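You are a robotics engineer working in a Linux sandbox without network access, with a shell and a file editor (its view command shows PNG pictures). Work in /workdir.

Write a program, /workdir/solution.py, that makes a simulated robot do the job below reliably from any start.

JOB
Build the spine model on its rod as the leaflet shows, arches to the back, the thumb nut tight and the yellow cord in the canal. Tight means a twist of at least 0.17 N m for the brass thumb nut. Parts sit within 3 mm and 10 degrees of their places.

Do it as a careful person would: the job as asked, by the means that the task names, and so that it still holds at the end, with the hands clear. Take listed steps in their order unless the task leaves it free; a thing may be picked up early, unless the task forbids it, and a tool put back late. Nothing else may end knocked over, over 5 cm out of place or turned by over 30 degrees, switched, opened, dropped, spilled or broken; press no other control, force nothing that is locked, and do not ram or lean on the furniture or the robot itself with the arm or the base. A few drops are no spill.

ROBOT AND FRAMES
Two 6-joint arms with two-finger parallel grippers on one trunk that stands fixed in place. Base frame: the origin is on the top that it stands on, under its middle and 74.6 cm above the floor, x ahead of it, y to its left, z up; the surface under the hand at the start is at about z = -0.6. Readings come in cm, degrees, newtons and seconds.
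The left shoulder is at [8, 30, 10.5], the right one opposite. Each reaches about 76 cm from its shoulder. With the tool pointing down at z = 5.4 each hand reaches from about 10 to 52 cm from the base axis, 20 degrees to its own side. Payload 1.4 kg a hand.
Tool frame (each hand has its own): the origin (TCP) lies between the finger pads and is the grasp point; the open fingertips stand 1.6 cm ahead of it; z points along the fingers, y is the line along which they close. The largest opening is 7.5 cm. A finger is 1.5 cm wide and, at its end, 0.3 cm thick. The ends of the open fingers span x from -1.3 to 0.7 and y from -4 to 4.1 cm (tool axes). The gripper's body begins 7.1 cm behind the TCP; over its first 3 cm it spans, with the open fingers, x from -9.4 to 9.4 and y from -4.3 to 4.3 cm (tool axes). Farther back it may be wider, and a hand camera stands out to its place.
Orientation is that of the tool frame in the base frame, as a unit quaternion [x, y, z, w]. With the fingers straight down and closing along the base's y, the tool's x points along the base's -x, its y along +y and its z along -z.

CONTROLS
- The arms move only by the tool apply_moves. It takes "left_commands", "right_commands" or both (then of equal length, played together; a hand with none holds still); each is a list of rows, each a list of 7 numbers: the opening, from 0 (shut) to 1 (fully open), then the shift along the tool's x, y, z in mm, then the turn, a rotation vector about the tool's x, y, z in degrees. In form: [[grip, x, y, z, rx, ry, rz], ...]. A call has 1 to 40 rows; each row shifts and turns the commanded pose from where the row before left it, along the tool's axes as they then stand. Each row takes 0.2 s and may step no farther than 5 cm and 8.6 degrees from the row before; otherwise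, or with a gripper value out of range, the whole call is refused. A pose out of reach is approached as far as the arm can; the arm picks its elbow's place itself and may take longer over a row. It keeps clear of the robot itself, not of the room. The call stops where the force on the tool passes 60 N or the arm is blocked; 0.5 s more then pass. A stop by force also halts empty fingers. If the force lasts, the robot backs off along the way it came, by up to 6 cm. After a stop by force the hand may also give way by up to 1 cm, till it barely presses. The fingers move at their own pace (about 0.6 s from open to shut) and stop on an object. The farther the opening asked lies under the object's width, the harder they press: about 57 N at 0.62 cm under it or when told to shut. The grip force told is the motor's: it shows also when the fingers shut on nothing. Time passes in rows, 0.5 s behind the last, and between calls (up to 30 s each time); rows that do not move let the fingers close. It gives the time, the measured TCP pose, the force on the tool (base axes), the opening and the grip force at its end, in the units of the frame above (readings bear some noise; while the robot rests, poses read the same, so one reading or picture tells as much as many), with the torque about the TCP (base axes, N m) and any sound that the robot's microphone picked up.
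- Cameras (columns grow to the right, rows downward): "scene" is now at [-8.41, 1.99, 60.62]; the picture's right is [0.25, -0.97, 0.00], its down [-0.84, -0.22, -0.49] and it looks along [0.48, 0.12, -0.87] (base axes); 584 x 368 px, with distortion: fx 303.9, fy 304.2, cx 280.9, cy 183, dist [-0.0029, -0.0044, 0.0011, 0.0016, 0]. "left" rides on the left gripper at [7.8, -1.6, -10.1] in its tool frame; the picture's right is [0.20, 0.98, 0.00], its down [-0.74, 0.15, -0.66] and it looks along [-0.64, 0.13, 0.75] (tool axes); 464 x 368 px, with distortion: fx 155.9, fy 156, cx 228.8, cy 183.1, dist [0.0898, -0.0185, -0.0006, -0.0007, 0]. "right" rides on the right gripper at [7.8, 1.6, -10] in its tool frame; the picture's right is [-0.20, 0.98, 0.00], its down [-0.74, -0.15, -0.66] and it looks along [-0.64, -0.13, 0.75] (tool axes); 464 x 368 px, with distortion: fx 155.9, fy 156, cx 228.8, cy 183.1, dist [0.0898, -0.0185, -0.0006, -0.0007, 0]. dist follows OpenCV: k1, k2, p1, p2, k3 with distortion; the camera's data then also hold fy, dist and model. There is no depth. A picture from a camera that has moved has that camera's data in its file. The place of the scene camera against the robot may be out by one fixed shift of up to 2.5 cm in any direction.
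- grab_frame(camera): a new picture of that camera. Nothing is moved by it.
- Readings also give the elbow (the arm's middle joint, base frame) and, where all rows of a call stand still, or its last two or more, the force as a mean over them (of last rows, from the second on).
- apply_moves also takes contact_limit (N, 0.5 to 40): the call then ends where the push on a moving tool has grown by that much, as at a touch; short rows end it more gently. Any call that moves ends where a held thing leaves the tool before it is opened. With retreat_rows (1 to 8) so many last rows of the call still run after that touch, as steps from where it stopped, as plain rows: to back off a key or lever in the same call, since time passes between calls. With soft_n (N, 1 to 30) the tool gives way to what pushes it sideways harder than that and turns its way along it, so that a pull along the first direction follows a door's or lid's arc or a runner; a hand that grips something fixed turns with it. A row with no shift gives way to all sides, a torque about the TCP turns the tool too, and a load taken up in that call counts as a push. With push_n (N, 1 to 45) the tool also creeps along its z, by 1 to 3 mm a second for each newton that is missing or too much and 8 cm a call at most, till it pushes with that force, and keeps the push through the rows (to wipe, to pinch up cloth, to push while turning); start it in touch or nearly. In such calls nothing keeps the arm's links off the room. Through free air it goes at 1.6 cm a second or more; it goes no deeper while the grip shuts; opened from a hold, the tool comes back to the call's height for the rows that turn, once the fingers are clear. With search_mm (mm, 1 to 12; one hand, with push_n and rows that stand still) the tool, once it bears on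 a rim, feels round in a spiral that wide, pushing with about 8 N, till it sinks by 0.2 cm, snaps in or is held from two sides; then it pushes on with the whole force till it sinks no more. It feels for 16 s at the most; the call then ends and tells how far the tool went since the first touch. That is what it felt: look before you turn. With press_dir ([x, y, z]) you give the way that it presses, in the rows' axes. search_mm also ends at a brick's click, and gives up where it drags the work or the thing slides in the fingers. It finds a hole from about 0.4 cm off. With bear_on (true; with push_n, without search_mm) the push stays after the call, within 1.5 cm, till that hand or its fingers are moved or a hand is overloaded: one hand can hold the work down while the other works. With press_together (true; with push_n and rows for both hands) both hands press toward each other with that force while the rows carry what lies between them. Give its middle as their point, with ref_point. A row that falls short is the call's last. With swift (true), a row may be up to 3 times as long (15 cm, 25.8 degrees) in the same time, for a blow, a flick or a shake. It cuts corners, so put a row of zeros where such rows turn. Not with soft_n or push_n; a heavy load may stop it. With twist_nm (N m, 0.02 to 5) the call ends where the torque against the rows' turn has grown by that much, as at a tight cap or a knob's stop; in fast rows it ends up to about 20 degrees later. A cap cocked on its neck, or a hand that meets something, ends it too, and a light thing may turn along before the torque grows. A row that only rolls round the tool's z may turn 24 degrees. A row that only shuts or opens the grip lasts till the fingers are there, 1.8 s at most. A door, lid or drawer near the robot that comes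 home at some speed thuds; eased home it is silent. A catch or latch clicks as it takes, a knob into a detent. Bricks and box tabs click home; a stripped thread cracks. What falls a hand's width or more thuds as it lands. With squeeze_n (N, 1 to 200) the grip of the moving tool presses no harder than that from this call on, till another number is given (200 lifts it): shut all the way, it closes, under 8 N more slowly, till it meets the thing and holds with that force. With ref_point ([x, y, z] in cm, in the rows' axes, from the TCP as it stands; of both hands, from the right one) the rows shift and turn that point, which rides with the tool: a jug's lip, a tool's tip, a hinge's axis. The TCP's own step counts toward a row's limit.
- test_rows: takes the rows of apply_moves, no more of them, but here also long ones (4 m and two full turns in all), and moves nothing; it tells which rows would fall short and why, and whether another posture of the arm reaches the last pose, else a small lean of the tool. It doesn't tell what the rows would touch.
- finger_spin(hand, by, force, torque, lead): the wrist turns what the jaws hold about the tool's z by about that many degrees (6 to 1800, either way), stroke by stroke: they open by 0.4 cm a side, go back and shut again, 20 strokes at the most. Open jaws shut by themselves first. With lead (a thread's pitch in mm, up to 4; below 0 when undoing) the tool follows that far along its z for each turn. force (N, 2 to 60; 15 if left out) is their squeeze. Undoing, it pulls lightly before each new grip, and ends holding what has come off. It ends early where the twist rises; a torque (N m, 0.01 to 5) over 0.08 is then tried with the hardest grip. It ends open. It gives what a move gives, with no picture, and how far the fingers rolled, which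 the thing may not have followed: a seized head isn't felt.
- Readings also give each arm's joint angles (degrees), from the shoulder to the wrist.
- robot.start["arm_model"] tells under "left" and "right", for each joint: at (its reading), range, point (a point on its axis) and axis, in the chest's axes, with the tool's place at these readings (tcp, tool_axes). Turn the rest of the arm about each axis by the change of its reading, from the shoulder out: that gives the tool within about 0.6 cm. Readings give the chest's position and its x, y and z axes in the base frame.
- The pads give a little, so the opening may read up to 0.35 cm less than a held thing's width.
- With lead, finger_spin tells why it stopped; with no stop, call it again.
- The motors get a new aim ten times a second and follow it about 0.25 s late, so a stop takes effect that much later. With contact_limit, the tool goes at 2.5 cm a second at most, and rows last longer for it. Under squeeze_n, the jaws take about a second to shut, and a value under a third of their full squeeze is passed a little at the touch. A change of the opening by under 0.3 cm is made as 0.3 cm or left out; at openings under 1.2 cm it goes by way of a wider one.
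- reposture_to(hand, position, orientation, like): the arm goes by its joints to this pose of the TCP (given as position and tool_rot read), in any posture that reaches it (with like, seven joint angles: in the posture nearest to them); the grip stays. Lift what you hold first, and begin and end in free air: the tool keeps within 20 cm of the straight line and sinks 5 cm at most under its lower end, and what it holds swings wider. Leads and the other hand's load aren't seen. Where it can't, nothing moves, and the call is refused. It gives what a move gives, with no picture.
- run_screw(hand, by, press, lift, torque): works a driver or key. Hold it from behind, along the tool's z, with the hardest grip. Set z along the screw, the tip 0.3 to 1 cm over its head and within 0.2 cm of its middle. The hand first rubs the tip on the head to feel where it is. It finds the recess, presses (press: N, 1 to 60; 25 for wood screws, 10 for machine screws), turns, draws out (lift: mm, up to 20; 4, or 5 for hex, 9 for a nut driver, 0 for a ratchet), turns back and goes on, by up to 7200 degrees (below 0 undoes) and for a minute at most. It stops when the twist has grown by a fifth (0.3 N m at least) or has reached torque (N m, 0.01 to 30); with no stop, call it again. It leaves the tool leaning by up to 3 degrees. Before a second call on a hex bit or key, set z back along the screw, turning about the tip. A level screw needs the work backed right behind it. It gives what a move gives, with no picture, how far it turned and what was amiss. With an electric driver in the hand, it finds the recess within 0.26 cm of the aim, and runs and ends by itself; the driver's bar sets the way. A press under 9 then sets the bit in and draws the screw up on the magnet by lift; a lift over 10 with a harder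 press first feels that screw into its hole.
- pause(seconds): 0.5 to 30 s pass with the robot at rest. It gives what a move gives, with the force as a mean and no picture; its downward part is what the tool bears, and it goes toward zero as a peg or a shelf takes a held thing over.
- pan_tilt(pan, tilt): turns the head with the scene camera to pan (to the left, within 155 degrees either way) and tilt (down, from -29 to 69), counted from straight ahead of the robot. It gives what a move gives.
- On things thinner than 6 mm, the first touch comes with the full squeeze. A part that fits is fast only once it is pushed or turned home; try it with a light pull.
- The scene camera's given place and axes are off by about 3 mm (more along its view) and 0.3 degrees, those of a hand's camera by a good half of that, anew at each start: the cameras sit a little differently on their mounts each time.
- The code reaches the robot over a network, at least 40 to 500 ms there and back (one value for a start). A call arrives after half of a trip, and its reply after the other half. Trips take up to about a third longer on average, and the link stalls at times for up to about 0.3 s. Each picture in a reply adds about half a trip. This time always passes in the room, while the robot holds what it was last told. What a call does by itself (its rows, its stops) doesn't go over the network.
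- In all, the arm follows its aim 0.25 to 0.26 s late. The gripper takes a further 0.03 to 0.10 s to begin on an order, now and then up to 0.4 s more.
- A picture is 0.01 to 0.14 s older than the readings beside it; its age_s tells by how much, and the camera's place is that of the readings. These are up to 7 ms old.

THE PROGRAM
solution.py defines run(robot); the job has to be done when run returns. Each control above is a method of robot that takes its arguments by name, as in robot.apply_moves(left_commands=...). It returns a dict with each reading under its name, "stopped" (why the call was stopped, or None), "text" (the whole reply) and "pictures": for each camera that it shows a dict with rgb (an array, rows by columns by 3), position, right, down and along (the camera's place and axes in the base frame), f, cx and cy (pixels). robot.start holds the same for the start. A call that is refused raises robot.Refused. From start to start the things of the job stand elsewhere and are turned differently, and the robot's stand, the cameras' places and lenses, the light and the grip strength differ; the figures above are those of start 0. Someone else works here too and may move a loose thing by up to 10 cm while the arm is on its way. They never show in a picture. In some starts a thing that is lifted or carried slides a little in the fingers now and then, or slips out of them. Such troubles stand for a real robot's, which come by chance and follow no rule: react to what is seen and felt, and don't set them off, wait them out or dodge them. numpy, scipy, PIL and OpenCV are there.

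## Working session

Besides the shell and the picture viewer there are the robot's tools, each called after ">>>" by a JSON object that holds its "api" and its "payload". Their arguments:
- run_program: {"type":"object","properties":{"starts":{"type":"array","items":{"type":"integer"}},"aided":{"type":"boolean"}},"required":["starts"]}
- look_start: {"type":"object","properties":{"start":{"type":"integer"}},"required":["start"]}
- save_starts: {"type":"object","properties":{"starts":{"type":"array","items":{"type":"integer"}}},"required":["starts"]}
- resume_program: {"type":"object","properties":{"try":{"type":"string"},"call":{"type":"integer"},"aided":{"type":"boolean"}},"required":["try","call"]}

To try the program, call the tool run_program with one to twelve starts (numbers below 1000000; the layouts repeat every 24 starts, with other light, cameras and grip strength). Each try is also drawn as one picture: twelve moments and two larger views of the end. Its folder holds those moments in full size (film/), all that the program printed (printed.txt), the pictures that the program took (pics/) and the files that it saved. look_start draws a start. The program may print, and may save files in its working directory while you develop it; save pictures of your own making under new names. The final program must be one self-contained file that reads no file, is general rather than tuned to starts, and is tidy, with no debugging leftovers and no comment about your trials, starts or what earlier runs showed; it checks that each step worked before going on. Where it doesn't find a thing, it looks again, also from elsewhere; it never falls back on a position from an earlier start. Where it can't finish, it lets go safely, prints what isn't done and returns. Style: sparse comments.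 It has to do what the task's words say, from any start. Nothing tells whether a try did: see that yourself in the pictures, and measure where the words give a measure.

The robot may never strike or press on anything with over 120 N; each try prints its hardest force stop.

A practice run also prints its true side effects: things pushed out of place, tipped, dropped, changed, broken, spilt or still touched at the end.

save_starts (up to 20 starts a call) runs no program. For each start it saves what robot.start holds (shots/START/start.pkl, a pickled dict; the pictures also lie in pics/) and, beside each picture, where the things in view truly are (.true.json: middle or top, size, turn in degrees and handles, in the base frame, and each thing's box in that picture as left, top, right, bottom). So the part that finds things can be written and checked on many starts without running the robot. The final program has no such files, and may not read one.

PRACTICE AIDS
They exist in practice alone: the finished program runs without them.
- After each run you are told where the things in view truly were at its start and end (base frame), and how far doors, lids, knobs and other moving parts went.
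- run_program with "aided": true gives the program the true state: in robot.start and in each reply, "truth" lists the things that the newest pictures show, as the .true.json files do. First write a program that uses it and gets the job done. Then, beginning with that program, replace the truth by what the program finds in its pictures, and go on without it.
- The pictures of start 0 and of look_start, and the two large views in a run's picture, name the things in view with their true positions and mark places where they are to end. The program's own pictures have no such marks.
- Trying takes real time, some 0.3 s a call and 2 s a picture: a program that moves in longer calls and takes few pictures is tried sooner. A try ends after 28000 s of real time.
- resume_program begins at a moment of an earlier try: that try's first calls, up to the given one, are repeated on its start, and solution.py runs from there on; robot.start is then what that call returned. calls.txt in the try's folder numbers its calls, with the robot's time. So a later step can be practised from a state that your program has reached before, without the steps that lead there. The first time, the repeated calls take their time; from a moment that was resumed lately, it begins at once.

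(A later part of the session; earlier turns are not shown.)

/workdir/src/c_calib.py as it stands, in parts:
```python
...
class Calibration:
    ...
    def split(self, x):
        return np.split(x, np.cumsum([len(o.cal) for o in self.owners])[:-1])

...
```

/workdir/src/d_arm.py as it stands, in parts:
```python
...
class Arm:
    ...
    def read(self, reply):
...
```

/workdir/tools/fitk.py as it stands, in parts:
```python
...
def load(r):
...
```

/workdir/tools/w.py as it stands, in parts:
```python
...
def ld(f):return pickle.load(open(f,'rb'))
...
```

```bash
cd /workdir && cat src/j_job.py
```

```text
ORDER = [kind for colour in TIPS for kind in ("disc", colour)] + ["collar", "nut"]
THREAD_TOP, NUT_TOP, FLANGE_SEAT = 26.3, 27.05, 24.45
# how far behind the rod the cord belongs, and where its flange just clears the nut
CORD_PLACE, FLANGE_CLEAR = 2.8, 2.38
# twists as felt through the joints: surely tight enough, and at the nut's firm stop
TIGHT, SNUG = 0.26, 0.38


class Builder(Handler):
    """Builds the spine."""

    top, troubled = SACRUM_TOP, False

    def prepare(self):
        views = self.survey()
        self.builder = min(self.arms, key=lambda arm: norm(arm.chain.base - self.stand.p + 12 * heading(self.stand.yaw)))
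        views += self.dance(self.other(self.builder), 7) + self.dance(self.builder, 8)
        self.calibrate(views, (4.5, 3))
        self.find_rod(calibrate=True)

    def find_rod(self, calibrate=False, noise=0.0):
        arm, stand = self.builder, self.stand
        side = bearing(stand.p - arm.chain.base) - 35 * arm.chain.mirror
        yaw, tilt, back, z = np.array([(stand.yaw, 25, 10, 15), (stand.yaw, 52, 7, 19), (stand.yaw, 52, 7, 29),
                                       (side, 45, 8, 28), (side, 30, 10, 17)]).T
        q = arm.chain.joints(stand.p - heading(yaw) * back[:, None] + np.outer(z, UP), attitude(yaw, tilt))
        views = self.tour(arm, q[self.gaps(arm, q, self.world.obstacles()) > 1.5])
        if calibrate:
            self.calibrate(views, (1.5,))
            self.world.revise(self.calibration.views)
        elif self.stand_moved:
            fits = [fit for _, fit in self.world.sightings(views, stand, 3)[0]] or [stand]
            self.shift_stack(np.median([t.p for t in fits], 0), np.median([t.yaw for t in fits]))
        if self.top < 20:
            piece = max(self.top + 1, 14), BAR_TOP - 0.8
        elif self.top < THREAD_TOP:
            piece = max(self.top, BAR_TOP) + 0.2, ROD_TOP - 0.2, 0.25
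        else:
            piece = *self.world.all("collar")[0].p[2] + np.array([0.15, 0.8]), SHAPES["collar"].radius
        if len(views) > 1:
            place = rod_place(views, stand.p, stand.yaw, *piece)
            self.shift_stack(place - np.clip(place - stand.p, -noise, noise), stand.yaw)
        self.rod_known, self.stand_moved = True, False

    def upright(self, z):
        """The tool's axes with the held part at height z; low down, the gripper leans clear of the rod."""
        return attitude(self.stand.yaw, np.interp(z, (15, 21), (55, self.held.grip.tilt)))

    def probe(self, point, rot, offset, tolerance, depth):
        """Let a point of the tool down onto this place; give how far it sinks in."""
        arm = self.builder
        arm.hover(point + 0.4 * UP, rot, offset, tolerance)
        arm.shift((point[2] - depth - arm.carried(offset)[2]) * UP, step=0.3)
        return point[2] - arm.carried(offset)[2]

    def thread(self):
        """Feel for the pin with the held part's hole, always at the likeliest place that is left."""
        arm, held = self.builder, self.held
        catch, count = (0.1, 26) if held.thing.kind in ("collar", "nut") else (0.2, 12)
        rot = self.upright(ROD_TOP)
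        self.travel(arm, arm.chain.joints(self.stand.p + (ROD_TOP + 2.5) * UP - rot @ held.offset, rot))
        self.rod_known = False
        self.refresh()
        steps = np.arange(-48, 49) * catch / 6
        spots = vec(steps, steps[:, None], 0)
        chance = (1 + (steps[:, None] / (0.2 + catch)) ** 2) ** -3 / (1 + (steps / (0.1 + catch)) ** 2)
        spots = spots @ turn(2, -self.stand.yaw) + self.stand.p - 0.05 * heading(bearing(self.stand.p - arm.chain.base))
        for _ in range(count):
            spot = spots.reshape(-1, 3)[ndimage.gaussian_filter(chance, 3).argmax()]
            depth = self.probe(spot + ROD_TOP * UP, rot, held.offset, 0.06 + catch / 4, 0.9)
            if depth < -0.5 or not self.holding():
                raise Trouble(f"the {held.thing.kind} has slid in the fingers")
            if 0.3 < depth < 0.7:
                arm.shift(-0.6 * UP, step=0.3)
            if arm.carried(held.offset)[2] < ROD_TOP - 0.7:
                self.rod_known = True
                return
            felt = np.linspace(spot, arm.carried(held.offset), 4)[:, None, None]
            chance *= 1 - 0.92 * np.exp(-(norm((spots - felt)[..., :2]).min(0) / catch) ** 4)
            arm.shift(1.5 * UP)
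        raise Trouble(f"the {held.thing.kind} does not find the rod")

    def slide(self, seat):
        """Guide the held part down the rod in stages; give the height at which it came to rest."""
        arm, offset = self.builder, self.held.offset
        p, rot = arm.target()
        point = p + rot @ offset
        z = arm.carried(offset)[2]
        lag = point[2] - z
        while z > seat:
            z = max(seat, z - (3 if z > BAR_TOP else 6))
            rot = self.upright(z)
            arm.line(vec(*point[:2], z + lag) - rot @ offset, rot, step=0.9)
            if arm.carried(offset)[2] > z + 0.9:
                raise Trouble(f"the {self.held.thing.kind} sticks on the rod")
        return arm.carried(offset)[2]

    def mount(self, kind):
        if not self.rod_known:
            self.find_rod()
        self.fetch(kind)
        self.thread()
        try:
            self.slide(THREAD_TOP - 0.3 if kind == "nut" else self.top - 0.15)
        except Trouble:
            if self.holding():
                raise
            print(f"The {kind} slipped down the rod by itself.")
        self.release(self.stand.p + self.top * UP, self.stand.yaw)
        self.top += SHAPES[kind].height
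        self.builder.shift(UP - 5 * heading(self.stand.yaw))

    def wind(self, grip, yaw, **options):
        """Turn the hand about the rod to this heading."""
        now = bearing(self.builder.target()[1][:, 2])
        yaws = np.linspace(now, yaw, int(abs(now - yaw) / 7.7) + 2)[1:]
        self.builder.follow(grip.joints(self.world.all("nut")[0].p, yaws), **options)

    def grasp_nut(self, grip):
        self.builder.jaws(0, squeeze_n=200)
        if abs(self.builder.opening - grip.width) > 0.6:
            raise Trouble("the fingers missed the nut")

    def twist(self):
        """The torque about the rod that the hand bears at rest."""
        arm = self.builder
        arm.read(self.robot.pause(seconds=0.5))
        lever = (arm.pose()[0] - self.stand.p) / 100
        return (arm.reply[arm.side + "_wrist_torque"] + np.cross(lever, arm.reply[arm.side + "_ft_force"]))[2]

    def stroke(self, grip, first, last, limit):
        """Spin the nut on through one long stroke; tell whether it resisted."""
        arm, resisted = self.builder, False
        self.wind(grip, first)
        self.grasp_nut(grip)
        try:
            self.wind(grip, last, twist_nm=limit)
        except Trouble as trouble:
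            resisted = "torque" in str(trouble)
            if not resisted:
                raise
        arm.jaws(grip.opening)
        arm.sync()
        return resisted

    def snug(self, grip, yaw):
        """Turn the nut in small steps, pressing the stand down by it; give the twists beyond the joints' friction."""
        arm, nut = self.builder, self.world.all("nut")[0]
        self.wind(grip, yaw + 31)
        self.wind(grip, yaw + 24)
        friction, felt = self.twist(), [0]
        self.grasp_nut(grip)
        for step in range(24, -28, -3):
            arm.bear(grip.joints(nut.p, yaw + step), nut.p, -10 * UP, -np.clip(felt[-1], 0, TIGHT) * UP)
            felt.append(self.twist() - friction)
            if felt[-1] > SNUG or sum(np.greater(felt, TIGHT)) > 7:
                break
        arm.send([arm.q])
        arm.jaws(grip.opening)
        arm.sync()
        return felt

    def tighten(self):
        """Spin the nut down clockwise until it resists, then draw it tight."""
        arm, nut = self.builder, self.world.all("nut")[0]
        grip = Grip(arm, "nut", 0, 55, floor=0.25)
        yaw = bearing(nut.p - arm.chain.base)
        yaws = yaw + 7.6 * np.arange(7, -8, -1)
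        path = grip.joints(nut.p, yaws)
        yaws = yaws[(arm.chain.room(path) > 4) & (self.gaps(arm, path, self.world.obstacles(*self.stack())) > 0.3)]
        arm.grip = grip.opening / Arm.SPAN
        self.travel(arm, grip.joints(nut.p + UP - 4 * heading(yaw), yaw))
        arm.line(*grip.pose(nut.p, yaw))
        twists = [0]
        for _ in range(45):
            if self.stroke(grip, yaws[0], yaws[-1], min(0.2 + 0.0015 * len(twists), 0.35)):
                twists += self.snug(grip, yaw)
            if twists[-1] > SNUG or sum(np.greater(twists, TIGHT)) > 7:
                break
        else:
            raise Trouble("the nut does not get tight")
        arm.line(*grip.pose(nut.p + UP - 4 * heading(yaw), yaw))

    def gauge(self, rot, flange):
        """Feel how far behind the rod the cord's flange slips past the nut."""
        arm, back = self.builder, heading(self.stand.yaw)
        near, far, aim = 1.0, 4.2, FLANGE_CLEAR + 0.1
        for _ in range(8):
            passed = self.probe(self.stand.p + aim * back + (NUT_TOP + 0.15) * UP, rot, flange, 0.1, 0.6) > 0.35
            at = (arm.carried(flange) - self.stand.p) @ back
            near, far = (near, min(far, at)) if passed else (max(near, at), far)
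            arm.shift(1.3 * UP)
            if far - near < 0.2:
                return (near + far) / 2
            aim += np.clip((near + far) / 2 - at, -0.25, 0.25)
        raise Trouble("the cord's flange does not find the nut's edge")

    def lay_cord(self):
        self.refresh()
        self.find_rod(noise=0.1)
        self.fetch("cord")
        arm, held, stand, back = self.builder, self.held, self.stand, heading(self.stand.yaw)
        seat = stand.p + CORD_PLACE * back + FLANGE_SEAT * UP
        flange, along = held.offset + held.axes @ (1.2 * UP), held.axes @ turn(1, CORD_SLOPE)[:, 0]
        rot = attitude(stand.yaw, np.degrees(np.arctan2(along[0], along[2])))

        def check(height):
            if arm.carried(flange)[2] > seat[2] + height + 0.6:
                raise Trouble("the cord sticks in the canal")

        self.travel(arm, arm.chain.joints(seat + 10 * UP - rot @ flange, rot))
        arm.hover(seat + 8 * UP - 0.2 * back, rot, flange, 0.12)
        for height in (5.5, 3.8):
            arm.shift((seat[2] + height - arm.carried(flange)[2]) * UP, step=0.6)
            check(height)
        flange = flange + (FLANGE_CLEAR - self.gauge(rot, flange)) * back @ rot
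        arm.hover(seat + 1.7 * UP, rot, flange, 0.07)
        check(1.7)
        self.release(seat, stand.yaw, 0.9)
        arm.shift(3 * UP, step=0.8)
        self.rest()
        view = self.scene()
        knob = cv2.getRectSubPix(view.rgb, (7, 3), view.project(seat + 1.8 * UP).tolist()) + 1.0
        if np.percentile(knob[..., 2] / knob[..., 1], 25) > 0.86:
            self.world.things.remove(held.thing)
            raise Trouble("the cord's yellow knob does not show above the canal")

    def withdraw(self, arm):
        """Move a hand clear of the rod and the table."""
        arm.sync()
        p, rot = arm.pose()
        at_rod = norm((p - self.stand.p)[:2]) < 4.5 and p[2] > SACRUM_TOP
        if at_rod and (self.held or self.top > THREAD_TOP):
            lowest = (self.held.balls()[:, :3] @ rot[2]).min() if self.held else -1.7
            arm.shift(max(ROD_TOP + 1.5 - lowest - p[2], 0) * UP, step=0.9)
        elif at_rod:
            arm.shift(UP - 5 * unit(rot[:, 2] * [1, 1, 0]))
        elif p[2] < 6:
            arm.rise(7 - p[2])

    def recover(self):
        """Get the hands clear after a step went wrong, and set down what they still hold."""
        if self.held and not self.holding():
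            self.held = None
        for arm in self.arms:
            arm.bias = np.zeros(3)
            if self.builder and abs(arm.q - PARK).max() > 3:
                self.failed.append((arm, arm.q))
                if not self.held:
                    arm.jaws(arm.opening + 1.2)
                self.withdraw(arm)
        if self.held:
            self.put_aside()

    def attempt(self, step, *arguments):
        for _ in range(6):
            try:
                if self.troubled:
                    self.recover()
                self.troubled = False
                step(*arguments)
                return True
            except Exception as trouble:
                self.troubled = True
                print(f"Trouble: {trouble}")
        return False


def run(robot):
    job = Builder(robot)
    steps = [("finding the parts", job.prepare), *[(f"mounting the {kind}", job.mount, kind) for kind in ORDER],
             ("tightening the nut", job.tighten), ("laying the cord", job.lay_cord)]
    while steps and job.attempt(*steps[0][1:]):
        del steps[0]
    undone = [step[0] for step in steps] + ([] if job.attempt(job.rest) else ["parking the hands"])
    print(f"Not done: {', '.join(undone)}." if undone else "The model is built.")
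```

```bash
cd /workdir && cat src/d_arm.py src/i_plan.py dbg.py
```

```text
def straight(start, end, step=1.5, angle=4.0):
    """Poses along a straight move, without the first."""
    shift, twist = end[0] - start[0], to_rotvec(end[1] @ start[1].T)
    t = np.linspace(0, 1, int(max(norm(shift) / step, norm(twist) / angle)) + 2)[1:, None]
    return start[0] + t * shift, from_rotvec(t * twist) @ start[1]


class Arm:
    """Drives one arm along joint paths and makes up for the friction in its joints."""

    FRICTION = np.array([0.2, 0.42, 0.4, 0.42, 0.3, 0.36])
    STIFFNESS = np.array([80, 80, 80, 10, 10, 10])
    SPAN = 7.5

    def __init__(self, robot, side):
        self.robot, self.side = robot, side
        self.chain = Chain(robot.start, side)
        self.q, self.play, self.grip, self.lost = None, 0.0, 1.0, False
        self.read(robot.start)
        self.aim = self.goal = self.q
        self.bias, self.middle = np.zeros(3), np.zeros(3)

    def read(self, reply):
        q = np.array(reply[self.side + "_joint angles"], float)[JOINTS]
        p = self.chain.nominal(q + np.eye(7, 6, -1) * 0.1)[0]
        slope = (p[1:] - p[0]) * 10
        q += slope @ np.linalg.solve(slope.T @ slope + 0.12 * np.eye(3), reply[self.side + "_position"] - p[0])
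        if self.q is not None:
            self.play = np.clip(self.play + (q[0] - self.q[0]) / 0.12, -1, 1)
        self.q, self.reply = q, reply
        self.lost |= "left the tool" in (reply.get("stopped") or "")
        self.opening = reply[self.side + "_opening"]

    def pose(self):
        return self.chain.pose(self.q, self.play)

    def target(self):
        return self.chain.pose(self.goal)

    def sync(self):
        """Make the robot's commanded pose the one that the arm stands in."""
        self.aim = self.goal = self.q
        p, rot = self.chain.nominal(self.q)
        try:
            self.read(self.robot.reposture_to(hand=self.side, position=p.tolist(),
                                              orientation=Rotation.from_matrix(rot).as_quat().tolist()))
        except self.robot.Refused:
            pass

    def rows(self, path):
        p, rot = self.chain.nominal(np.vstack([self.aim, path]))
        back = np.swapaxes(rot[:-1], 1, 2)
        return np.c_[np.full(len(back), self.grip), 10 * apply(back, np.diff(p, axis=0)), to_rotvec(back @ rot[1:])]

    def send(self, path, **options):
        rows = self.rows(path)
        pieces = np.maximum(norm(rows[:, 1:4]) / 48, norm(rows[:, 4:]) / 8.3).astype(int) + 1
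        path = np.vstack([np.linspace(a, b, n + 1)[1:] for a, b, n in zip([self.aim, *path], path, pieces)])
        for first in range(0, len(path), 40):
            part = path[first:first + 40]
            self.read(self.robot.apply_moves(**{self.side + "_commands": self.rows(part).tolist()}, **options))
            self.aim = part[-1]
            short = any(words in self.reply["text"] for words in ("out of reach", "would meet"))
            if short or self.reply["stopped"]:
                why = self.reply["stopped"] or "fell short"
                self.sync()
                raise Trouble(f"the {self.side} arm stopped: {why}")

    def follow(self, path, **options):
        lead = self.FRICTION * np.clip(np.diff(np.vstack([self.q, path]), axis=0) / 0.1, -1, 1)
        self.goal = path[-1]
        self.send(path + lead, **options)

    def line(self, p, rot=None, step=1.5, **options):
        start = self.target()
        path = self.chain.joints(*straight(start, (p, start[1] if rot is None else rot), step))
        if self.chain.room(path).min() < 0:
            raise Trouble("out of the arm's reach")
        self.follow(path, **options)

    def swing(self, corners):
        path = [self.goal]
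        for corner in corners:
            p, rot = self.chain.nominal(np.linspace(path[-1], corner, 21))
            turns = to_rotvec(rot[1:] @ np.swapaxes(rot[:-1], 1, 2))
            count = 20 * max(norm(np.diff(p, axis=0)).max() / 4.2, norm(turns).max() / 7.5)
            path += list(np.linspace(path[-1], corner, int(count) + 2)[1:])
        self.follow(np.array(path[1:]))

    def shift(self, by, step=1.5):
        self.line(self.target()[0] + by, step=step)

    def lower(self, q):
        """Come down into a posture, with a stop just above it to take out the error."""
        path = self.chain.raised(q, [3.0, 1.8, 1.0, 0.4, 0.0])
        self.follow(path[:3])
        self.follow(path[3:] + np.clip(path[2] - self.q, -1.2, 1.2))

    def rise(self, height):
        self.follow(self.chain.raised(self.goal, height * np.array([0.15, 0.4, 0.7, 1.0])))

    def hover(self, point, rot, offset, tolerance):
        """Bring the tool's point offset onto point, repeating one approach from above till it lands well."""
        for _ in range(5):
            path = self.chain.joints(point - rot @ offset + self.bias + np.outer([1.5, 0.8, 0.3, 0], UP), rot)
            path[0] -= [0.5, 0, 0, 0, 0.8, 0.8]
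            self.follow(path)
            error = point - self.carried(offset)
            self.bias = np.clip(self.bias + 0.8 * error, -0.7, 0.7)
            if norm(error * [1, 1, 0.4]) < tolerance:
                break

    def bear(self, q, point, force, torque):
        """Go to a posture while the hand, held fast, exerts this force at point and this torque."""
        p, rot = self.chain.pose(q + np.eye(7, 6, -1))
        axes = to_rotvec(rot[1:] @ rot[0].T)
        levers = (np.degrees(p[1:] - p[0]) + np.cross(axes, point - p[0])) / 100
        self.follow([q + np.degrees((levers @ force + axes @ torque) / self.STIFFNESS)])
        self.goal = q

    def carried(self, offset):
        p, rot = self.pose()
        return p + rot @ offset

    def jaws(self, width, **options):
        self.grip, self.lost = min(width / self.SPAN, 1.0), False
        self.send(self.aim[None], **options)

    def view(self):
        picture = self.robot.grab_frame(camera=self.side)["pictures"][self.side]
        return View(picture, self.chain, self.q, self.play, self.opening)


RISE = 4.5
KNOB = (-1.55, 0, 1.4)
YAWS = np.arange(0.0, 360, 15)


class Grip:
    """A way to hold a kind of part: across its body, or by a thin handle at a point of its own frame."""

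    def __init__(self, arm, kind, twist, tilt, lean=0, handle=None, floor=0.0):
        self.arm, self.kind, self.twist, self.tilt = arm, kind, twist, tilt
        self.rot = attitude(twist, tilt) @ turn(0, lean)
        self.cost = abs(tilt) / 40 + abs(lean) / 10 + abs(wrap(twist, 90)) / 15 + 2 * bool(handle)
        if kind == "cord" and abs(twist) < 90:
            self.cost += max(20 - tilt, 0) / 3  # the fingers' broad side would meet the flange
        self.square = twist % 180 == 0 and not lean and not handle
        forward = np.clip(tilt / 45, -1, 1)
        if handle or kind == "cord":
            self.least = self.width = 1.15 if kind == "cord" else 0.85
            self.place, lift = (handle or KNOB) - self.rot @ vec(0.3 * max(forward, 0), 0, 0.8), 0.25
        else:
            body = SHAPES[kind].solids[0][0]
            self.least, self.width = np.ptp(body[:, 0]), np.ptp(body @ heading(twist + 90))
            self.place = -self.rot @ vec(0.7 * forward, 0, 1.5)
            lift = np.interp(tilt, (30, 55), (0.6, 1.25)) if kind in TIPS and not lean else 0.3 if kind == "nut" else 0.17
        self.opening = self.width + 1.3
        tips = self.place[2] + 1.6 * self.rot[2, 2] - abs(self.rot[2]) @ [0.7, self.opening / 2 + 0.3, 0]
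        self.place += max(floor + lift - tips, 0) * UP - self.rot @ arm.middle

    def pose(self, p, yaw):
        return p + turn(2, yaw) @ self.place, turn(2, yaw) @ self.rot

    def joints(self, p, yaw):
        return self.arm.chain.joints(*self.pose(p, yaw))


def plain_ways(kind):
    twists = {360: (0, 180), 180: (0, 90), 0: (0,)}[SHAPES[kind].period]
    return list(itertools.product(twists, (-20, 0, 25, 50)))


def odd_ways(kind):
    tilts = (-35, -20, 0, 12, 25, 36, 44, 51)
    if kind == "cord":
        return list(itertools.product((-25, 0, 25, 155, 180, 205), tilts, (-45, -30, -15, 0, 15, 30, 45)))
    if kind not in TIPS:
        return list(itertools.product(range(0, SHAPES[kind].period or 1, 15), tilts, [0] if kind == "disc" else (-10, 0, 10)))
    twists, span = (-25, 0, 25, 155, 180, 205), VERTEBRAE[kind][3]
    ways = [*itertools.product(twists, tilts, (-14, 0, 14)), *itertools.product(twists, tilts, (-25, 0, 25), [(5.9, 0, 1.1)])]
    for side in (-1, 1):
        process = (2.9, side * max(span / 2 - 0.5, 2.9), 1.4)
        ways += itertools.product(side * np.array([-60, -80, -100, -120]), tilts[2:], (-25, 0, 25), [process])
    return ways


class Held:
    """A part in the fingers, with its origin and its axes in the tool frame."""

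    def __init__(self, thing, grip):
        p, rot = grip.arm.pose()
        self.thing, self.grip = thing, grip
        self.offset = rot.T @ (thing.p - p) * [1, 0, 1] + grip.arm.middle
        self.axes = rot.T @ turn(2, thing.yaw)

    def balls(self):
        points = self.thing.shape.points
        rim = points[np.unique((points @ blob(1, 0).T).argmax(0))]
        return np.c_[rim @ self.axes.T + self.offset, np.full(len(rim), 0.3)]

    def firm(self):
        return 0.85 * self.grip.least - 0.4 < self.grip.arm.opening < self.grip.width + 0.7


class Handler(Rig):
    """Picks parts up and passes them over the table until the building arm can take them the right way."""

    builder = unfound = handled = None
    rod_known = stand_moved = False

    @property
    def stand(self):
        return self.world.all("stand")[0]

    def stack(self):
        return [self.stand] + [t for t in self.world.things if t.p[2] >= SACRUM_TOP]

    def shift_stack(self, p, yaw):
        for thing in self.stack():
            thing.p[:2], thing.yaw = p[:2], yaw

    def refresh(self):
        """Check in a picture of the scene whether a part or the stand has been moved."""
        view = self.scene()
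        self.world.track(view)
        found = locate(view, self.world.mask(view, self.stand), self.stand, 11, 32)
        if found.score > 0.74 and (norm(found.p - self.stand.p) > 1.2 or abs(found.yaw - self.stand.yaw) > 5):
            self.shift_stack(found.p, found.yaw)
            self.rod_known, self.stand_moved = False, True
            raise Trouble("the stand has moved")

    def effort(self, thing, grip, p, yaw):
        """How awkward the grip is on the thing if it lies at p, turned by yaw; infinite where it won't do."""
        arm = grip.arm
        q = grip.joints(p, yaw)
        room = arm.chain.room(q)
        gaps = self.gaps(arm, q, self.world.obstacles(thing, *self.beneath(thing)), grip.opening)
        effort = (np.interp(gaps, (0.1, 0.3, 1.2), (8, 3.6, 0)) + 0.3 * np.maximum(10 - room, 0) + ((q[..., 4] - 90) / 40) ** 2
                  + (q[..., 5] / 90) ** 2 + (q[..., 0] / 95) ** 8 + (norm(p - arm.chain.base) / 51) ** 8 + self.mistrust(arm, q))
        return np.where((gaps > 0.05) & (room > 2.5), effort, np.inf)

    def beneath(self, thing):
        """The parts that the cord rests on or against."""
        if thing.kind != "cord" or thing not in self.world.things:
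            return []
        line = thing.p + np.outer(np.arange(-2, 7, 0.5), heading(thing.yaw))
        return [t for t in self.world.parts() if t is not thing and block_distance(line, t.blocks()).min() < 0.5]

    def final_grips(self, kind):
        ways = {"vertebra": [(0, 55)], "cord": [(180, -20), (180, -8)]}.get(family(kind), [(0, 50)])
        return [Grip(self.builder, kind, *way) for way in ways]

    def free_spots(self, thing):
        """Places on the table, and for each of YAWS how crowded the thing would lie there."""
        blocks = self.world.blocks(thing) + frame_blocks(self.builder.chain)
        spots = vec(np.arange(10, 60, 3.5), np.arange(-49, 50, 3.5)[:, None], 0).reshape(-1, 3)
        spots = spots[(self.world.inset(spots) > 10) & (block_distance(spots, blocks) > 3.5)][:, None]
        points = thing.shape.points
        outline = points[(points @ heading(YAWS[::2]).T).argmax(0)] * [1, 1, 0]
        gaps = block_distance(spots[:, None] + outline @ turn(2, -YAWS), blocks).min(-1)
        return spots, np.where(gaps > 1.5, np.maximum(4.5 - gaps, 0) + norm(spots - thing.p) / 40, np.inf)

    def plan(self, thing, direct=True):
        """The next grip on the thing, the turn of it that looks alike, and where to set it down if it must be."""
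        copies = 360 // (thing.shape.period or 15)
        alike = np.arange(copies) * 360 / copies
        finals = self.final_grips(thing.kind)
        efforts = np.array([self.effort(thing, grip, thing.p, thing.yaw + alike) for grip in finals])
        if direct and efforts.min() < 7 and not self.beneath(thing):
            k, i = np.unravel_index(efforts.argmin(), efforts.shape)
            return finals[k], alike[i], None
        spots, crowding = self.free_spots(thing)
        rest = np.min([self.effort(thing, grip, spots, YAWS) for grip in finals], 0)
        rest = np.where(rest < 6, 2 * rest, np.inf)
        keep = np.union1d(np.r_[(rest + crowding).argmin(0), (rest + crowding).min(1).argsort()[:36:3]],
                          np.arange(0, len(spots), len(spots) // 12 + 1))
        spots, crowding, rest = spots[keep], crowding[keep], rest[keep]
        plain = [Grip(arm, thing.kind, *way) for arm in self.arms for way in plain_ways(thing.kind)]
        reach = np.array([self.effort(thing, grip, spots, YAWS) + grip.cost for grip in plain])
        for _ in range(2):
            rest = np.minimum(rest, 14 + (reach + (reach + crowding + rest).min((1, 2), keepdims=True)).min(0))
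            rest = np.tile(rest.reshape(len(spots), copies, -1).min(1), copies)
        best, floor = (np.inf, None), 0.55 * bool(self.beneath(thing))
        for ways in (plain_ways, odd_ways):
            grips = [Grip(arm, thing.kind, *way, floor=floor) for arm in self.arms for way in ways(thing.kind)]
            efforts = np.array([2 * self.effort(thing, grip, thing.p, thing.yaw + alike) + grip.cost for grip in grips])
            for k in efforts.min(1).argsort()[:12]:
                total = efforts[k].min() + self.effort(thing, grips[k], spots, YAWS) + crowding + rest
                if total.min() < best[0]:
                    spot, yaw = np.unravel_index(total.argmin(), total.shape)
                    best = total.min(), (grips[k], alike[efforts[k].argmin()], (spots[spot, 0], YAWS[yaw]))
            if best[1] and efforts.min() < 11:
                break
        return best[1]

    def inspect(self, thing, grip, alike):
        """Take a close look at a part, and another if it is unclear; tell whether the grip still suits it."""
        views, found, q = [], Thing(thing.kind, thing.p), grip.joints(thing.p, thing.yaw + alike)
        while len(views) < 2 and found.score < 0.6:
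            views.append(self.look(grip.arm, thing, q, views))
            mask = self.world.mask_for(views[-1], thing)
            fits = locate(views[-1], mask, thing, 2.5, 25), identify(views[-1], mask, thing, 4)
            found = strongest([found, *(fit for fit in fits if not self.world.taken(fit, thing))])
        mistaken = found.kind == "disc" and identify(views[-1], mask, Thing("vertebra", found.p), 1.5).score > max(found.score - 0.1, 0.62)
        if mistaken or found.score < (0.45 if thing.score > SURE and norm(found.p - thing.p) < 0.8 else 0.56):
            self.failed.append((grip.arm, q))
            self.world.drop(thing)
            self.world.search(views, SURE)
            return False
        same = norm(found.p - thing.p) < 2.5 and abs(found.yaw - thing.yaw) < 20
        thing.p, thing.yaw, thing.score = found.p, found.yaw, max(found.score, thing.score * same)
        thing.colours = (thing.colours + found.colours) / 2 if same else found.colours
        self.world.name_vertebrae()
        return same and thing.kind == grip.kind and np.isfinite(self.effort(thing, grip, thing.p, np.array([thing.yaw + alike]))[0])

    def descend(self, arm, q):
        self.travel(arm, arm.chain.raised(q, [RISE])[0])
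        arm.lower(q)

    def pick(self, thing, grip):
        arm = grip.arm
        arm.grip = min(grip.opening / Arm.SPAN, 1)
        self.descend(arm, grip.joints(thing.p, thing.yaw))
        arm.jaws(0, squeeze_n=25 if thing.kind == "cord" else 45)
        held = Held(thing, grip)
        if not held.firm():
            raise Trouble(f"the fingers missed the {thing.kind}")
        if grip.square:
            thing.gauged = arm.opening
            self.world.name_vertebrae()
        if thing.kind != grip.kind:
            raise Trouble(f"by its width this is not the {grip.kind} one")
        self.held, self.handled = held, thing
        self.world.things.remove(thing)
        arm.rise(RISE + 0.3)

    def holding(self):
        arm = self.held.grip.arm
        return arm.opening > self.held.grip.least / 2 and not arm.lost

    def put(self, p, yaw):
        held, arm = self.held, self.held.grip.arm
        rot = held.grip.pose(p, yaw)[1]
        self.descend(arm, arm.chain.joints(p - rot @ held.offset + 0.05 * UP, rot))
        if not self.holding():
            raise Trouble(f"the {held.thing.kind} slipped out")
        self.release(arm.carried(held.offset) * [1, 1, 0], yaw)
        arm.rise(RISE)

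    def release(self, p, yaw, play=1.3):
        held, arm = self.held, self.held.grip.arm
        held.thing.p, held.thing.yaw = p, yaw
        self.world.things.append(held.thing)
        self.held = None
        arm.jaws(arm.opening + play)

    def put_aside(self):
        thing, grip = self.held.thing, self.held.grip
        spots, crowding = self.free_spots(thing)
        efforts = self.effort(thing, grip, spots, YAWS) + crowding
        spot, yaw = np.unravel_index(efforts.argmin(), efforts.shape)
        self.put(*((spots[spot, 0], YAWS[yaw]) if np.isfinite(efforts.min()) else (thing.p, thing.yaw)))

    def next_move(self, kind):
        """The part to handle next on the way to holding one of this kind, and the plan for it."""
        parts, stand = self.world.parts(), self.stand
        wanted = sorted((t for t in parts if t.kind == kind),
                        key=lambda t: (t is not self.handled, norm(t.p - stand.p - 10 * heading(stand.yaw))))
        choices = [(t, False) for t in parts if self.beneath(t)] + [(t, True) for t in wanted]
        for thing in wanted:
            choices += [(t, False) for t in sorted(parts, key=lambda t: norm(t.p - thing.p))[1:] if norm(t.p - thing.p) < 16]
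        for thing, direct in choices:
            plan = self.plan(thing, direct)
            if plan:
                return thing, *plan
        self.failed.clear()
        self.world.things = [t for t in self.world.things if t not in wanted]
        raise Trouble(f"no way to take the {kind}" if wanted else f"the {kind} is not in sight")

    def fetch(self, kind):
        for _ in range(12):
            self.refresh()
            at_hand = any(t.kind == kind for t in self.world.parts())
            if self.world.lacking() and (self.world.lacking() != self.unfound or not at_hand):
                self.explore()
            self.unfound = self.world.lacking()
            thing, grip, alike, spot = self.next_move(kind)
            if self.inspect(thing, grip, alike):
                thing.yaw += alike
                self.pick(thing, grip)
                if spot is None:
                    return
                self.put(*spot)
        raise Trouble(f"the {kind} does not come to hand")


import pickle,time,traceback
np.set_printoptions(suppress=True,precision=2,linewidth=220)
PICS=[];TRUTH=[];MOV=[];NOW=[0];JOB=[]
def say(*a):print(f'{NOW[0]:.0f}',*[round(float(x),2) if isinstance(x,(float,np.floating)) else x for x in a],flush=True)
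class Spy:
    def __init__(s,r):s.r=r;s.start=r.start;s.Refused=r.Refused;s.n=0;TRUTH.append((0,r.start.get('truth') or []))
    def __getattr__(s,k):
        def call(**kw):
            s.n+=1;d=getattr(s.r,k)(**kw);NOW[0]=d.get('clock',NOW[0])
            if d.get('truth') and k=='grab_frame':TRUTH.append((NOW[0],d['truth']))
            d['yaws']=[next((t['yaw'] for t in d.get('truth') or [] if n in t['name']),np.nan) for n in('nut','purple')]
            d['stack']=[t for t in d.get('truth') or [] if t['centre'][2]>4.5 and any(n in t['name'] for n in('disc','vert','collar','nut'))]
            if k!='grab_frame':
                MOV.append((s.n,k,kw,{a:b for a,b in d.items() if a not in('pictures','text','truth')}))
                extra=[l for l in d['text'].split('\n') if l and not l.startswith(('clock','left_','right_','chest','head','left joints','right joints'))]
                if extra and k=='apply_moves' or d['stopped']:say('  !!',s.n,d['stopped'],extra)
            return d
        return call
_view=View.__init__
def _v(s,picture,owner,q=None,play=0.0,opening=0.0):
    _view(s,picture,owner,q,play,opening);j=JOB[0];s.index=len(PICS)
    PICS.append(dict(pic=dict(picture,rgb=cv2.imencode('.png',picture['rgb'])[1]),side='scene' if q is None else 'left' if owner.mirror>0 else 'right',q=q,play=play,opening=opening,t=NOW[0],qs=[a.q for a in j.arms],cal=owner.cal.copy()))
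View.__init__=_v
def true(kind,p):
    c=[t for t in TRUTH[-1][1] if kind in t['name'].split() and 'holder' not in t['name']]
    if c:t=min(c,key=lambda t:norm(t['centre']-p));return np.array(t['centre']),t['yaw'],t.get('tilt')
def save(j):pickle.dump(dict(cals=[o.cal for o in j.calibration.owners],things=[vars(t) for t in j.world.things],middle=j.world.middle,yaw=j.world.yaw,top=j.top,mids=[a.middle for a in j.arms],builder=j.builder and j.builder.side,n=j.robot.n),open(f'S{j.robot.n}.pkl','wb'))
def hook(cls,name,after=None,before=None):
    f=getattr(cls,name)
    def g(s,*a,**k):
        if before:before(s,*a)
        r=f(s,*a,**k)
        if after:after(s,r,*a)
        return r
    setattr(cls,name,g)
def things(s):return ' '.join(f'{t.kind[:3]}({t.p[0]:.0f},{t.p[1]:.0f}){t.score:.2f}' for t in s.world.things)+f' missing {s.world.missing()}'
hook(Rig,'__init__',lambda s,r,*a:JOB.append(s))
hook(Rig,'survey',lambda s,r:say('survey',things(s)))
hook(Rig,'calibrate',lambda s,r,*a:say('cal',r*156,len(s.calibration.pairs),len(s.calibration.marks),*[a.middle[1] for a in s.arms]))
hook(Rig,'explore',lambda s,r:say('explored',things(s)),lambda s:say('explore',s.world.missing()))
hook(Builder,'prepare',lambda s,r:say('prepared',s.builder.side,s.stand.p,s.stand.yaw,things(s)))
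hook(Handler,'inspect',lambda s,r,t,g,a:say(' look',len(PICS)-1,t.kind,r,t.p[:2],(t.p-s._p)[:2],t.yaw,t.score,true(t.kind,t.p)),lambda s,t,*a:setattr(s,'_p',t.p))
hook(Handler,'pick',lambda s,r,t,g:say(' pick',t.kind,g.arm.side,g.twist,g.tilt,'open',g.arm.opening,'off',s.held.offset-g.pose(t.p,t.yaw)[1].T@(t.p-g.pose(t.p,t.yaw)[0])))
hook(Handler,'put',lambda s,r,p,y:say(' put',p[:2],y))
hook(Arm,'hover',lambda s,r,p,rot,off,tol:say('  hover',s.robot.n-s._n,'at',(s.carried(off)-JOB[0].stand.p)@turn(2,JOB[0].stand.yaw),'err',p-s.carried(off),'bias',s.bias),lambda s,*a:setattr(s,'_n',s.robot.n))
hook(Builder,'slide',lambda s,r,z:say('  seat',(s.builder.carried(s.held.offset)-s.stand.p)@turn(2,s.stand.yaw),s.top,s.builder.reply[s.builder.side+'_ft_force']))
for _n in('mount','tighten','lay_cord'):hook(Builder,_n,None,lambda s,*a,n=_n:(say('==',n,*a,'call',s.robot.n),save(s)))
_run=run
def main(robot):_run(robot)
def run(robot):
    try:main(Spy(robot))
    except Exception:print(traceback.format_exc())
    say('end',time.process_time())
    pickle.dump(dict(pics=PICS,truth=TRUTH,mov=MOV,start={k:v for k,v in robot.start.items() if k!='pictures'}),open('D.pkl','wb'));print(' '*3000)

_loc=locate
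def locate(v,m,g,*a):
    r=_loc(v,m,g,*a)
    if a==(11,):say('  track',g.kind,g.p[:2],r.p[:2],r.score)
    if a==(11,32) and r.score>.6 and (norm(r.p-g.p)>.8 or abs(r.yaw-g.yaw)>2):say('  stand',(r.p-g.p)[:2],r.yaw-g.yaw,r.score)
    return r
hook(Builder,'find_rod',lambda s,r:say('rod',s.stand.p,s.stand.p-s._p),lambda s:setattr(s,'_p',s.stand.p.copy()))
hook(Builder,'snug',lambda s,r,*a:say('snug',max(r)))
hook(Builder,'probe',lambda s,r,p,rot,off,*a:say('  probe',r,(p-s.stand.p)@turn(2,s.stand.yaw),(s.builder.carried(off)-s.stand.p)@turn(2,s.stand.yaw)))
hook(Builder,'gauge',lambda s,r,*a:say('gauge',r))
def after(s,r,*a):
    s.builder.view()
    if not a:say('final',*[(t['name'][:9],t['centre'],t['yaw'],t.get('tilt')) for t in TRUTH[-1][1] if any(n in t['name'] for n in('cord model','nut','purple'))])
hook(Builder,'mount',after);hook(Builder,'lay_cord',after)
def traced(n):
    f=getattr(Builder,n)
    def g(s,*a):
        try:return f(s,*a)
        except Trouble:raise
        except Exception:print(traceback.format_exc());raise
    setattr(Builder,n,g)
for _n in('prepare','mount','tighten','lay_cord','recover','rest'):traced(_n)
```

```bash
cd /workdir && cat tools/nutlog.py tools/fam.py tools/turns.py tools/w.py; ls runs | tail -30; ls runs/042*
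```

```text
exec(open('tools/w.py').read())
for n in sys.argv[1:]:
    d=sorted(glob.glob(f'runs/*{n}'))[-1];D=ld(d+'/D.pkl');L=open(d+'/printed.txt').read().split('\n');c=[int(l.split()[-1]) for l in L if '== tighten' in l][0]
    j=job(d[5:],c);s=ld(d+f'/S{c}.pkl')['builder'];arm=j.arms[s=='right'];tot=0;last=None;sig=None;Z0=None;f0=None;o=[]
    for i,name,kw,r in D['mov']:
        if i<c:continue
        y=r['yaws'][0];arm.read(r)
        if np.isfinite(y):tot+=wrap(last-y) if last is not None else 0;last=y
        S=sorted(r['stack'],key=lambda t:t['centre'][2]);Z=np.array([[t['centre'][2],*t['foot_top_z']] for t in S])
        if Z0 is None:Z0=Z
        if Z.shape==Z0.shape:
            g=''.join('cba0123456789'[int(np.clip(round(10*z),-3,9))+3] for z in (Z-Z0).sum(1)[:-1])+' '+''.join('%x'%t['tilt'] for t in S)+' n%.1f'%(Z-Z0)[-1,0]
            if g!=sig:o.append('\n %d@%d %s '%(tot,i,g));sig=g
        if kw.get('squeeze_n') and f0 is not None and i>fi+1:f0=None
        if name=='pause' and kw['seconds']==.5:
            t=(r[s+'_wrist_torque']+np.cross((arm.pose()[0]-j.stand.p)/100,r[s+'_ft_force']))[2]
            if arm.opening>3:f0,fi=t,i;o.append('[%d]'%tot)
            elif f0 is not None:o.append('%d'%(100*(t-f0)))
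    print(n,*o,'end',tot)
exec(open('tools/w.py').read())
for d in sorted(glob.glob('runs/'+sys.argv[1]+'*')):
    if not os.path.exists(d+'/D.pkl'):continue
    L=open(d+'/printed.txt').read().split('\n');t0=[float(l.split()[0]) for l in L if '== tighten' in l];t1=[float(l.split()[0]) for l in L if '== lay_cord' in l]
    if not t0 or not t1:continue
    D=ld(d+'/D.pkl');tz=np.mean([x['foot_top_z'][0] for x in D['truth'][0][1] if 'foot_top_z' in x])
    def state(a,b):
        S={round((x['centre'][2]-tz-5.9)/1.6):x for t,T in D['truth'] if a<=t<=b for x in T if x['centre'][2]>4.5 and any(k in x['name'] for k in('disc','vertebra','collar'))}
        return S
    A,B=state(0,t0[0]+1),state(t1[0],1e9)
    print(d[14:],'snugs',sum(' snug ' in l for l in L),''.join('%x'%A[k]['tilt'] if k in A else '-' for k in range(13)),''.join('%x'%B[k]['tilt'] if k in B else '-' for k in range(13)),'dz',''.join('-0+'[int(np.sign(round(B[k]['centre'][2]-A[k]['centre'][2],1)))+1] if k in A and k in B else '?' for k in range(13)),'yaw',' '.join('%d'%wrap(B[k]['yaw']-A[k]['yaw']) for k in range(7,13) if k in A and k in B))
exec(open('tools/w.py').read())
P=[];ims=[]
for n in sys.argv[1:]:
    d=os.path.dirname(sorted(glob.glob(f'runs/*_start{n}/S*.pkl'))[-1]);c=[int(l.split()[-1]) for l in open(d+'/printed.txt') if '== tighten' in l]
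    if not c:continue
    j=job(d[5:],c[0]);s=ld(d+f'/S{c[0]}.pkl')['builder'];arm=j.arms[s=='right'];tot=0;last=None;f0=None;P=[];y0=None
    for i,name,kw,r in j.D['mov']:
        if i<c[0] or 'yaws' not in r:continue
        y=r['yaws'][0]
        if np.isfinite(y):
            if last is not None:tot+=wrap(last-y)
            else:y0=y
            last=y
        arm.read(r)
        if 'twist_nm' in kw:f0=None
        if name=='pause' and kw['seconds']==.5:
            t=(r[s+'_wrist_torque']+np.cross((arm.pose()[0]-j.stand.p)/100,r[s+'_ft_force']))[2]
            if f0 is None:f0=t
            else:P.append((tot,t-f0,(0,0,255)))
    if P and y0 is not None:print(n,s[0],'y0',y0,'end',last,'tot',tot,'first',P[0][0],'max %.2f'%max(p[1] for p in P));ims.append(scatter(P+[(tot-200,-.1,(255,255,255)),(tot+10,.8,(255,255,255))],n,300,200))
mont(ims,5)
import sys,pickle,json,glob,os,time
for _f in sorted(glob.glob('/workdir/src/[a-w]_*.py')):exec(compile(open(_f).read(),_f,'exec'))
np.set_printoptions(suppress=True,precision=2,linewidth=170)
def mont(ims,cols,out='v/a.png'):
    H=max(i.shape[0] for i in ims);W=max(i.shape[1] for i in ims)
    M=np.zeros(((len(ims)+cols-1)//cols*H,cols*W,3),np.uint8)
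    for k,i in enumerate(ims):
        if i.ndim==2:i=np.dstack([i]*3)
        M[k//cols*H:k//cols*H+i.shape[0],k%cols*W:k%cols*W+i.shape[1]]=i
    cv2.imwrite(out,M[:,:,::-1])
def warp(cam,P,img=None):
    uv=cam.project(P).astype(np.float32);return cv2.remap(cam.rgb if img is None else img,uv[...,0],uv[...,1],cv2.INTER_CUBIC)
def ld(f):return pickle.load(open(f,'rb'))
def thing(t):
    n=t['name'];k=next((k for k in ('holder','stand','leaflet','disc','collar','nut','cord',*TIPS) if k in n.split()),None);c=vec(*t['centre'][:2],0);y=t['yaw']+90
    if k is None or k=='stand' and 'spine' not in n:return None
    if k in TIPS:c=c-heading(y)*(t['size'][1]-VERTEBRAE[k][1])/2
    if k=='stand':c=c-heading(y)*1.25
    if k=='cord':c=c-heading(y)*2.4
    return Thing(k,c,y)
def draw(v,things,s=2,col=(255,0,255),im=None):
    im=cv2.resize(v.rgb,None,fx=s,fy=s,interpolation=cv2.INTER_CUBIC) if im is None else im
    for t in things:
        for pts,l in t.shape.solids:
            uv=(v.project(pts@turn(2,t.yaw).T+t.p)+.5)*s-.5;cv2.polylines(im,[cv2.convexHull((uv*16).astype(np.int32))],True,col,1,cv2.LINE_AA,4)
    return im
def crop(v,t,size=300,others=()):
    uv=v.project(t.shape.points@turn(2,t.yaw).T+t.p);c=(uv.min(0)+uv.max(0))/2;s=min(size/(np.ptp(uv,axis=0).max()*1.15+6),8)
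    im=cv2.getRectSubPix(draw(v,[t,*others],s),(size,size),tuple(map(float,(c+.5)*s)));cv2.putText(im,'%s %.2f'%(t.kind,t.score),(2,12),0,.45,(255,255,0));return im
def load_run(name,call=None):
    d=sorted(glob.glob(f'/workdir/runs/*{name}'))[-1];D=ld(d+'/D.pkl')
    ch={s:Chain(D['start'],s) for s in('left','right')};ch['scene']=Head()
    Ss=sorted(glob.glob(d+'/S*.pkl'),key=lambda f:int(os.path.basename(f)[1:-4]));S=ld(d+f'/S{call}.pkl' if call else Ss[0]) if Ss else None
    if S:
        for k,c in zip(('left','right','scene'),S['cals']):ch[k].cal=c
    V=[]
    for p in D['pics']:
        v=View(dict(p['pic'],rgb=cv2.imdecode(p['pic']['rgb'],1)),ch[p['side']],p['q'],p['play'],p['opening']);v.t=p['t'];v.side=p['side']
        balls=np.vstack([np.c_[Body(ch[s],7.5).centres(q),Body(ch[s],7.5).radii] for s,q in zip(('left','right'),p['qs']) if s!=p['side']])
        v.robot=frame_blocks(ch['left'],12.0),balls*[1,1,1,1.25];V.append(v)
    W=World.__new__(World)
    if S:
        W.middle,W.yaw,W.refuted,W.things=S['middle'],S['yaw'],[],[]
        for t in S['things']:x=Thing.__new__(Thing);x.__dict__.update(t);W.things.append(x)
    return D,V,W,ch
def job(name,call=None):
    D,V,W,ch=load_run(name,call)
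    class R:start=D['start'];Refused=Exception
    j=Builder(R);j.calibration.adopt(np.concatenate([ch[k].cal for k in('left','right','scene')]));j.world=W;j.builder=j.arms[0];j.D,j.V=D,V
    for v in V:v.owner=dict(zip(('left','right','scene'),j.calibration.owners))[v.side]
    for a in j.arms:a.q=a.aim=a.goal=PARK
    return j
def scatter(P,title,w=380,h=280):
    im=np.full((h,w,3),255,np.uint8);xy=np.array([p[:2] for p in P],float);lo,hi=xy.min(0),xy.max(0)
    f=lambda x,y:(int(35+(x-lo[0])/(hi[0]-lo[0])*(w-45)),int(h-20-(y-lo[1])/(hi[1]-lo[1])*(h-40)))
    for a in(0,1):
        st=10**np.floor(np.log10((hi[a]-lo[a])/1.6))
        for t in np.arange(np.ceil(lo[a]/st),hi[a]/st)*st:
            p,q=(f(t,lo[1]),f(t,hi[1])) if a==0 else (f(lo[0],t),f(hi[0],t));cv2.line(im,p,q,(225,225,225));cv2.putText(im,f'{t:.2g}',(p[0]-10,h-5) if a==0 else (0,p[1]+4),0,.35,(0,0,0))
    for p in P:cv2.circle(im,f(*p[:2]),2 if len(p)<4 or p[3] else 3,p[2],-1 if len(p)<4 or p[3] else 1)
    cv2.putText(im,title,(40,12),0,.45,(0,0,0));return im
036_start53
036_start54
036_start58
037_start64
037_start66
037_start68
037_start70
037_start76
037_start82
038_start103
038_start104
038_start112
038_start114
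038_start96
038_start98
039_start112
040_start105
040_start108
040_start109
040_start110
040_start127
040_start138
041_start105
041_start111
041_start113
041_start115
041_start117
041_start119
042_start111
043_start117
D.pkl
S2.pkl
S22.pkl
S316.pkl
calls.txt
film
film.png
pics
printed.txt
solution.py
```

```bash
cd /workdir && cat > tools/hist.py <<'E'
exec(open('tools/w.py').read())
for n in sys.argv[1:]:
    d=sorted(glob.glob(f'runs/*{n}'))[-1];D=ld(d+'/D.pkl');L=open(d+'/printed.txt').read().split('\n')
    ts=[float(l.split()[0]) for l in L if '== ' in l and 'call' in l][1:]+[1e9]
    st=[x for t,T in D['truth'] for x in T if 'stand' in x['name'] and 'spine' in x['name']]
    print(n,st[0]['centre'],st[0]['yaw'],st[-1]['centre'],st[-1]['yaw'],st[0].get('foot_top_z'))
    tz=np.mean([x['foot_top_z'][0] for x in D['truth'][0][1] if 'foot_top_z' in x])
    for b in ts:
        S={round((x['centre'][2]-tz-5.9)/1.6):x for t,T in D['truth'] if t<=b+1 for x in T if x['centre'][2]>4.5 and any(k in x['name'] for k in('disc','vertebra','collar'))}
        print(' ',''.join('%x'%S[k]['tilt'] if k in S else '-' for k in range(13)),end='')
    print()
E
python3 tools/hist.py 041_start111 041_start117 041_start115 040_start138 041_start113 041_start119; python3 - <<'E'
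import pickle
D=pickle.load(open('/workdir/runs/042_start111/D.pkl','rb'))
for t in D['truth'][3][1]:print(t)
E
```

```text
041_start111 [37.7, -12.2, 12.8] -81.0 [37.7, -12.2, 12.8] -81.0 [-0.8, 26.5]
  0------------  00-----------  000----------  0000---------  00000--------  000000-------  0000000------  00000011-----  000000011----  0000011111---  00001111111--  000011111111-  0001111111111  0001111111122  0000000000000  0000000000000  0000000000000
041_start117 [35.4, 20.1, 13.2] -90.0 [35.4, 20.1, 13.2] -90.0 [-0.4, 26.9]
  0------------  00-----------  000----------  0000---------  00000--------  000000-------  0000000------  00000000-----  000000000----  0000000000---  00000000000--  000000000004-  0000000000000  0000000000000  0000000000000  0000000000000  0000000000000
041_start115 [36.6, 13.9, 13.5] -96.0 [36.6, 13.9, 13.5] -96.0 [-0.1, 27.2]
  0------------  00-----------  000----------  0000---------  00000--------  000000-------  0000000------  00000000-----  000000000----  0000000000---  00000000000--  000000000003-  0000000000000  0000000000000  0000000000000  0000000000000  0000000000000
040_start138 [36.4, -18.7, 13.5] -94.0 [36.4, -18.7, 13.5] -94.0 [-0.1, 27.2]
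  -------------  0------------  00-----------  000----------  000----------  0000---------  00000--------  000000-------  0000000------  00000000-----  000000000----  0000000000---  00000000000--  000000000003-  0000000000000  0000000000000  0000000000000  0000000000000
041_start113 [37.7, 15.4, 13.2] -96.0 [37.7, 15.4, 13.2] -97.0 [-0.4, 26.9]
  0------------  0------------  00-----------  000----------  0000---------  00000--------  000000-------  0000000------  00001111-----  000111111----  0001111111---  00111111111--  001111111113-  0011111111122  0011111111222  0000000000000  0000000000000  0000000000000
041_start119 [35.3, 14.3, 13.2] -97.0 [35.1, 14.4, 13.2] -96.0 [-0.5, 26.8]
  0------------  00-----------  000----------  0000---------  00000--------  000000-------  0000000------  00000000-----  000000000----  0000000000---  00000000000--  000000000003-  0000000000000  0000000000000  0000000000000  0000000000000  0000000000000
{'name': 'spinal disc', 'centre': [36.6, -12.4, 11.8], 'size': [4.4, 3.1, 0.8], 'yaw': 99.0, 'tilt': 1, 'foot_top_z': [11.3, 12.2]}
{'name': 'red tipped vertebra', 'centre': [39.2, -12.0, 6.8], 'size': [8.6, 9.0, 2.6], 'yaw': -82.0, 'tilt': 0, 'foot_top_z': [5.5, 8.1]}
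{'name': 'spinal disc', 'centre': [36.6, -12.4, 18.2], 'size': [4.4, 3.1, 0.8], 'yaw': 99.0, 'tilt': 1, 'foot_top_z': [17.8, 18.6]}
{'name': 'orange tipped vertebra', 'centre': [39.3, -12.0, 10.1], 'size': [8.8, 9.0, 2.6], 'yaw': -81.0, 'tilt': 1, 'foot_top_z': [8.8, 11.4]}
{'name': 'spinal disc', 'centre': [36.6, -12.4, 15.0], 'size': [4.4, 3.1, 0.8], 'yaw': -81.0, 'tilt': 1, 'foot_top_z': [14.6, 15.4]}
{'name': 'yellow tipped vertebra', 'centre': [39.3, -12.0, 13.4], 'size': [9.3, 8.9, 2.5], 'yaw': -80.0, 'tilt': 1, 'foot_top_z': [12.1, 14.7]}
{'name': 'green tipped vertebra', 'centre': [39.3, -11.9, 16.6], 'size': [8.4, 8.8, 2.4], 'yaw': -80.0, 'tilt': 1, 'foot_top_z': [15.3, 17.9]}
{'name': 'spinal disc', 'centre': [36.6, -12.4, 21.4], 'size': [4.4, 3.1, 0.8], 'yaw': 99.0, 'tilt': 1, 'foot_top_z': [20.9, 21.8]}
{'name': 'blue tipped vertebra', 'centre': [39.3, -12.0, 19.8], 'size': [7.6, 8.8, 2.4], 'yaw': -80.0, 'tilt': 1, 'foot_top_z': [18.5, 21.0]}
{'name': 'spinal disc', 'centre': [36.6, -12.4, 8.5], 'size': [4.4, 3.1, 0.8], 'yaw': 99.0, 'tilt': 0, 'foot_top_z': [8.1, 8.9]}
{'name': 'purple tipped vertebra', 'centre': [39.4, -11.9, 22.8], 'size': [5.6, 8.7, 2.2], 'yaw': -79.0, 'tilt': 1, 'foot_top_z': [21.6, 24.0]}
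{'name': 'black collar', 'centre': [36.5, -12.4, 24.4], 'size': [2.2, 2.2, 0.9], 'yaw': 85.0, 'tilt': 1, 'foot_top_z': [23.9, 24.9]}
{'name': 'spinal cord model', 'centre': [59.6, -50.0, 0.0], 'size': [2.4, 2.4, 9.2], 'yaw': -169.0, 'tilt': 82, 'foot_top_z': [-2.0, 2.0]}
{'name': 'brass thumb nut', 'centre': [36.6, -12.4, 29.4], 'size': [2.5, 2.5, 1.4], 'yaw': 146.0, 'tilt': 1, 'foot_top_z': [28.6, 30.1]}
{'name': 'spine stand', 'centre': [37.7, -12.2, 12.8], 'size': [17.0, 15.0, 27.3], 'yaw': -81.0, 'tilt': 0, 'foot_top_z': [-0.8, 26.5]}
{'name': 'leaflet', 'centre': [59.7, 15.7, 12.4], 'size': [42.0, 19.3, 26.5], 'yaw': -81.0, 'tilt': 0, 'foot_top_z': [-0.8, 25.7]}
```

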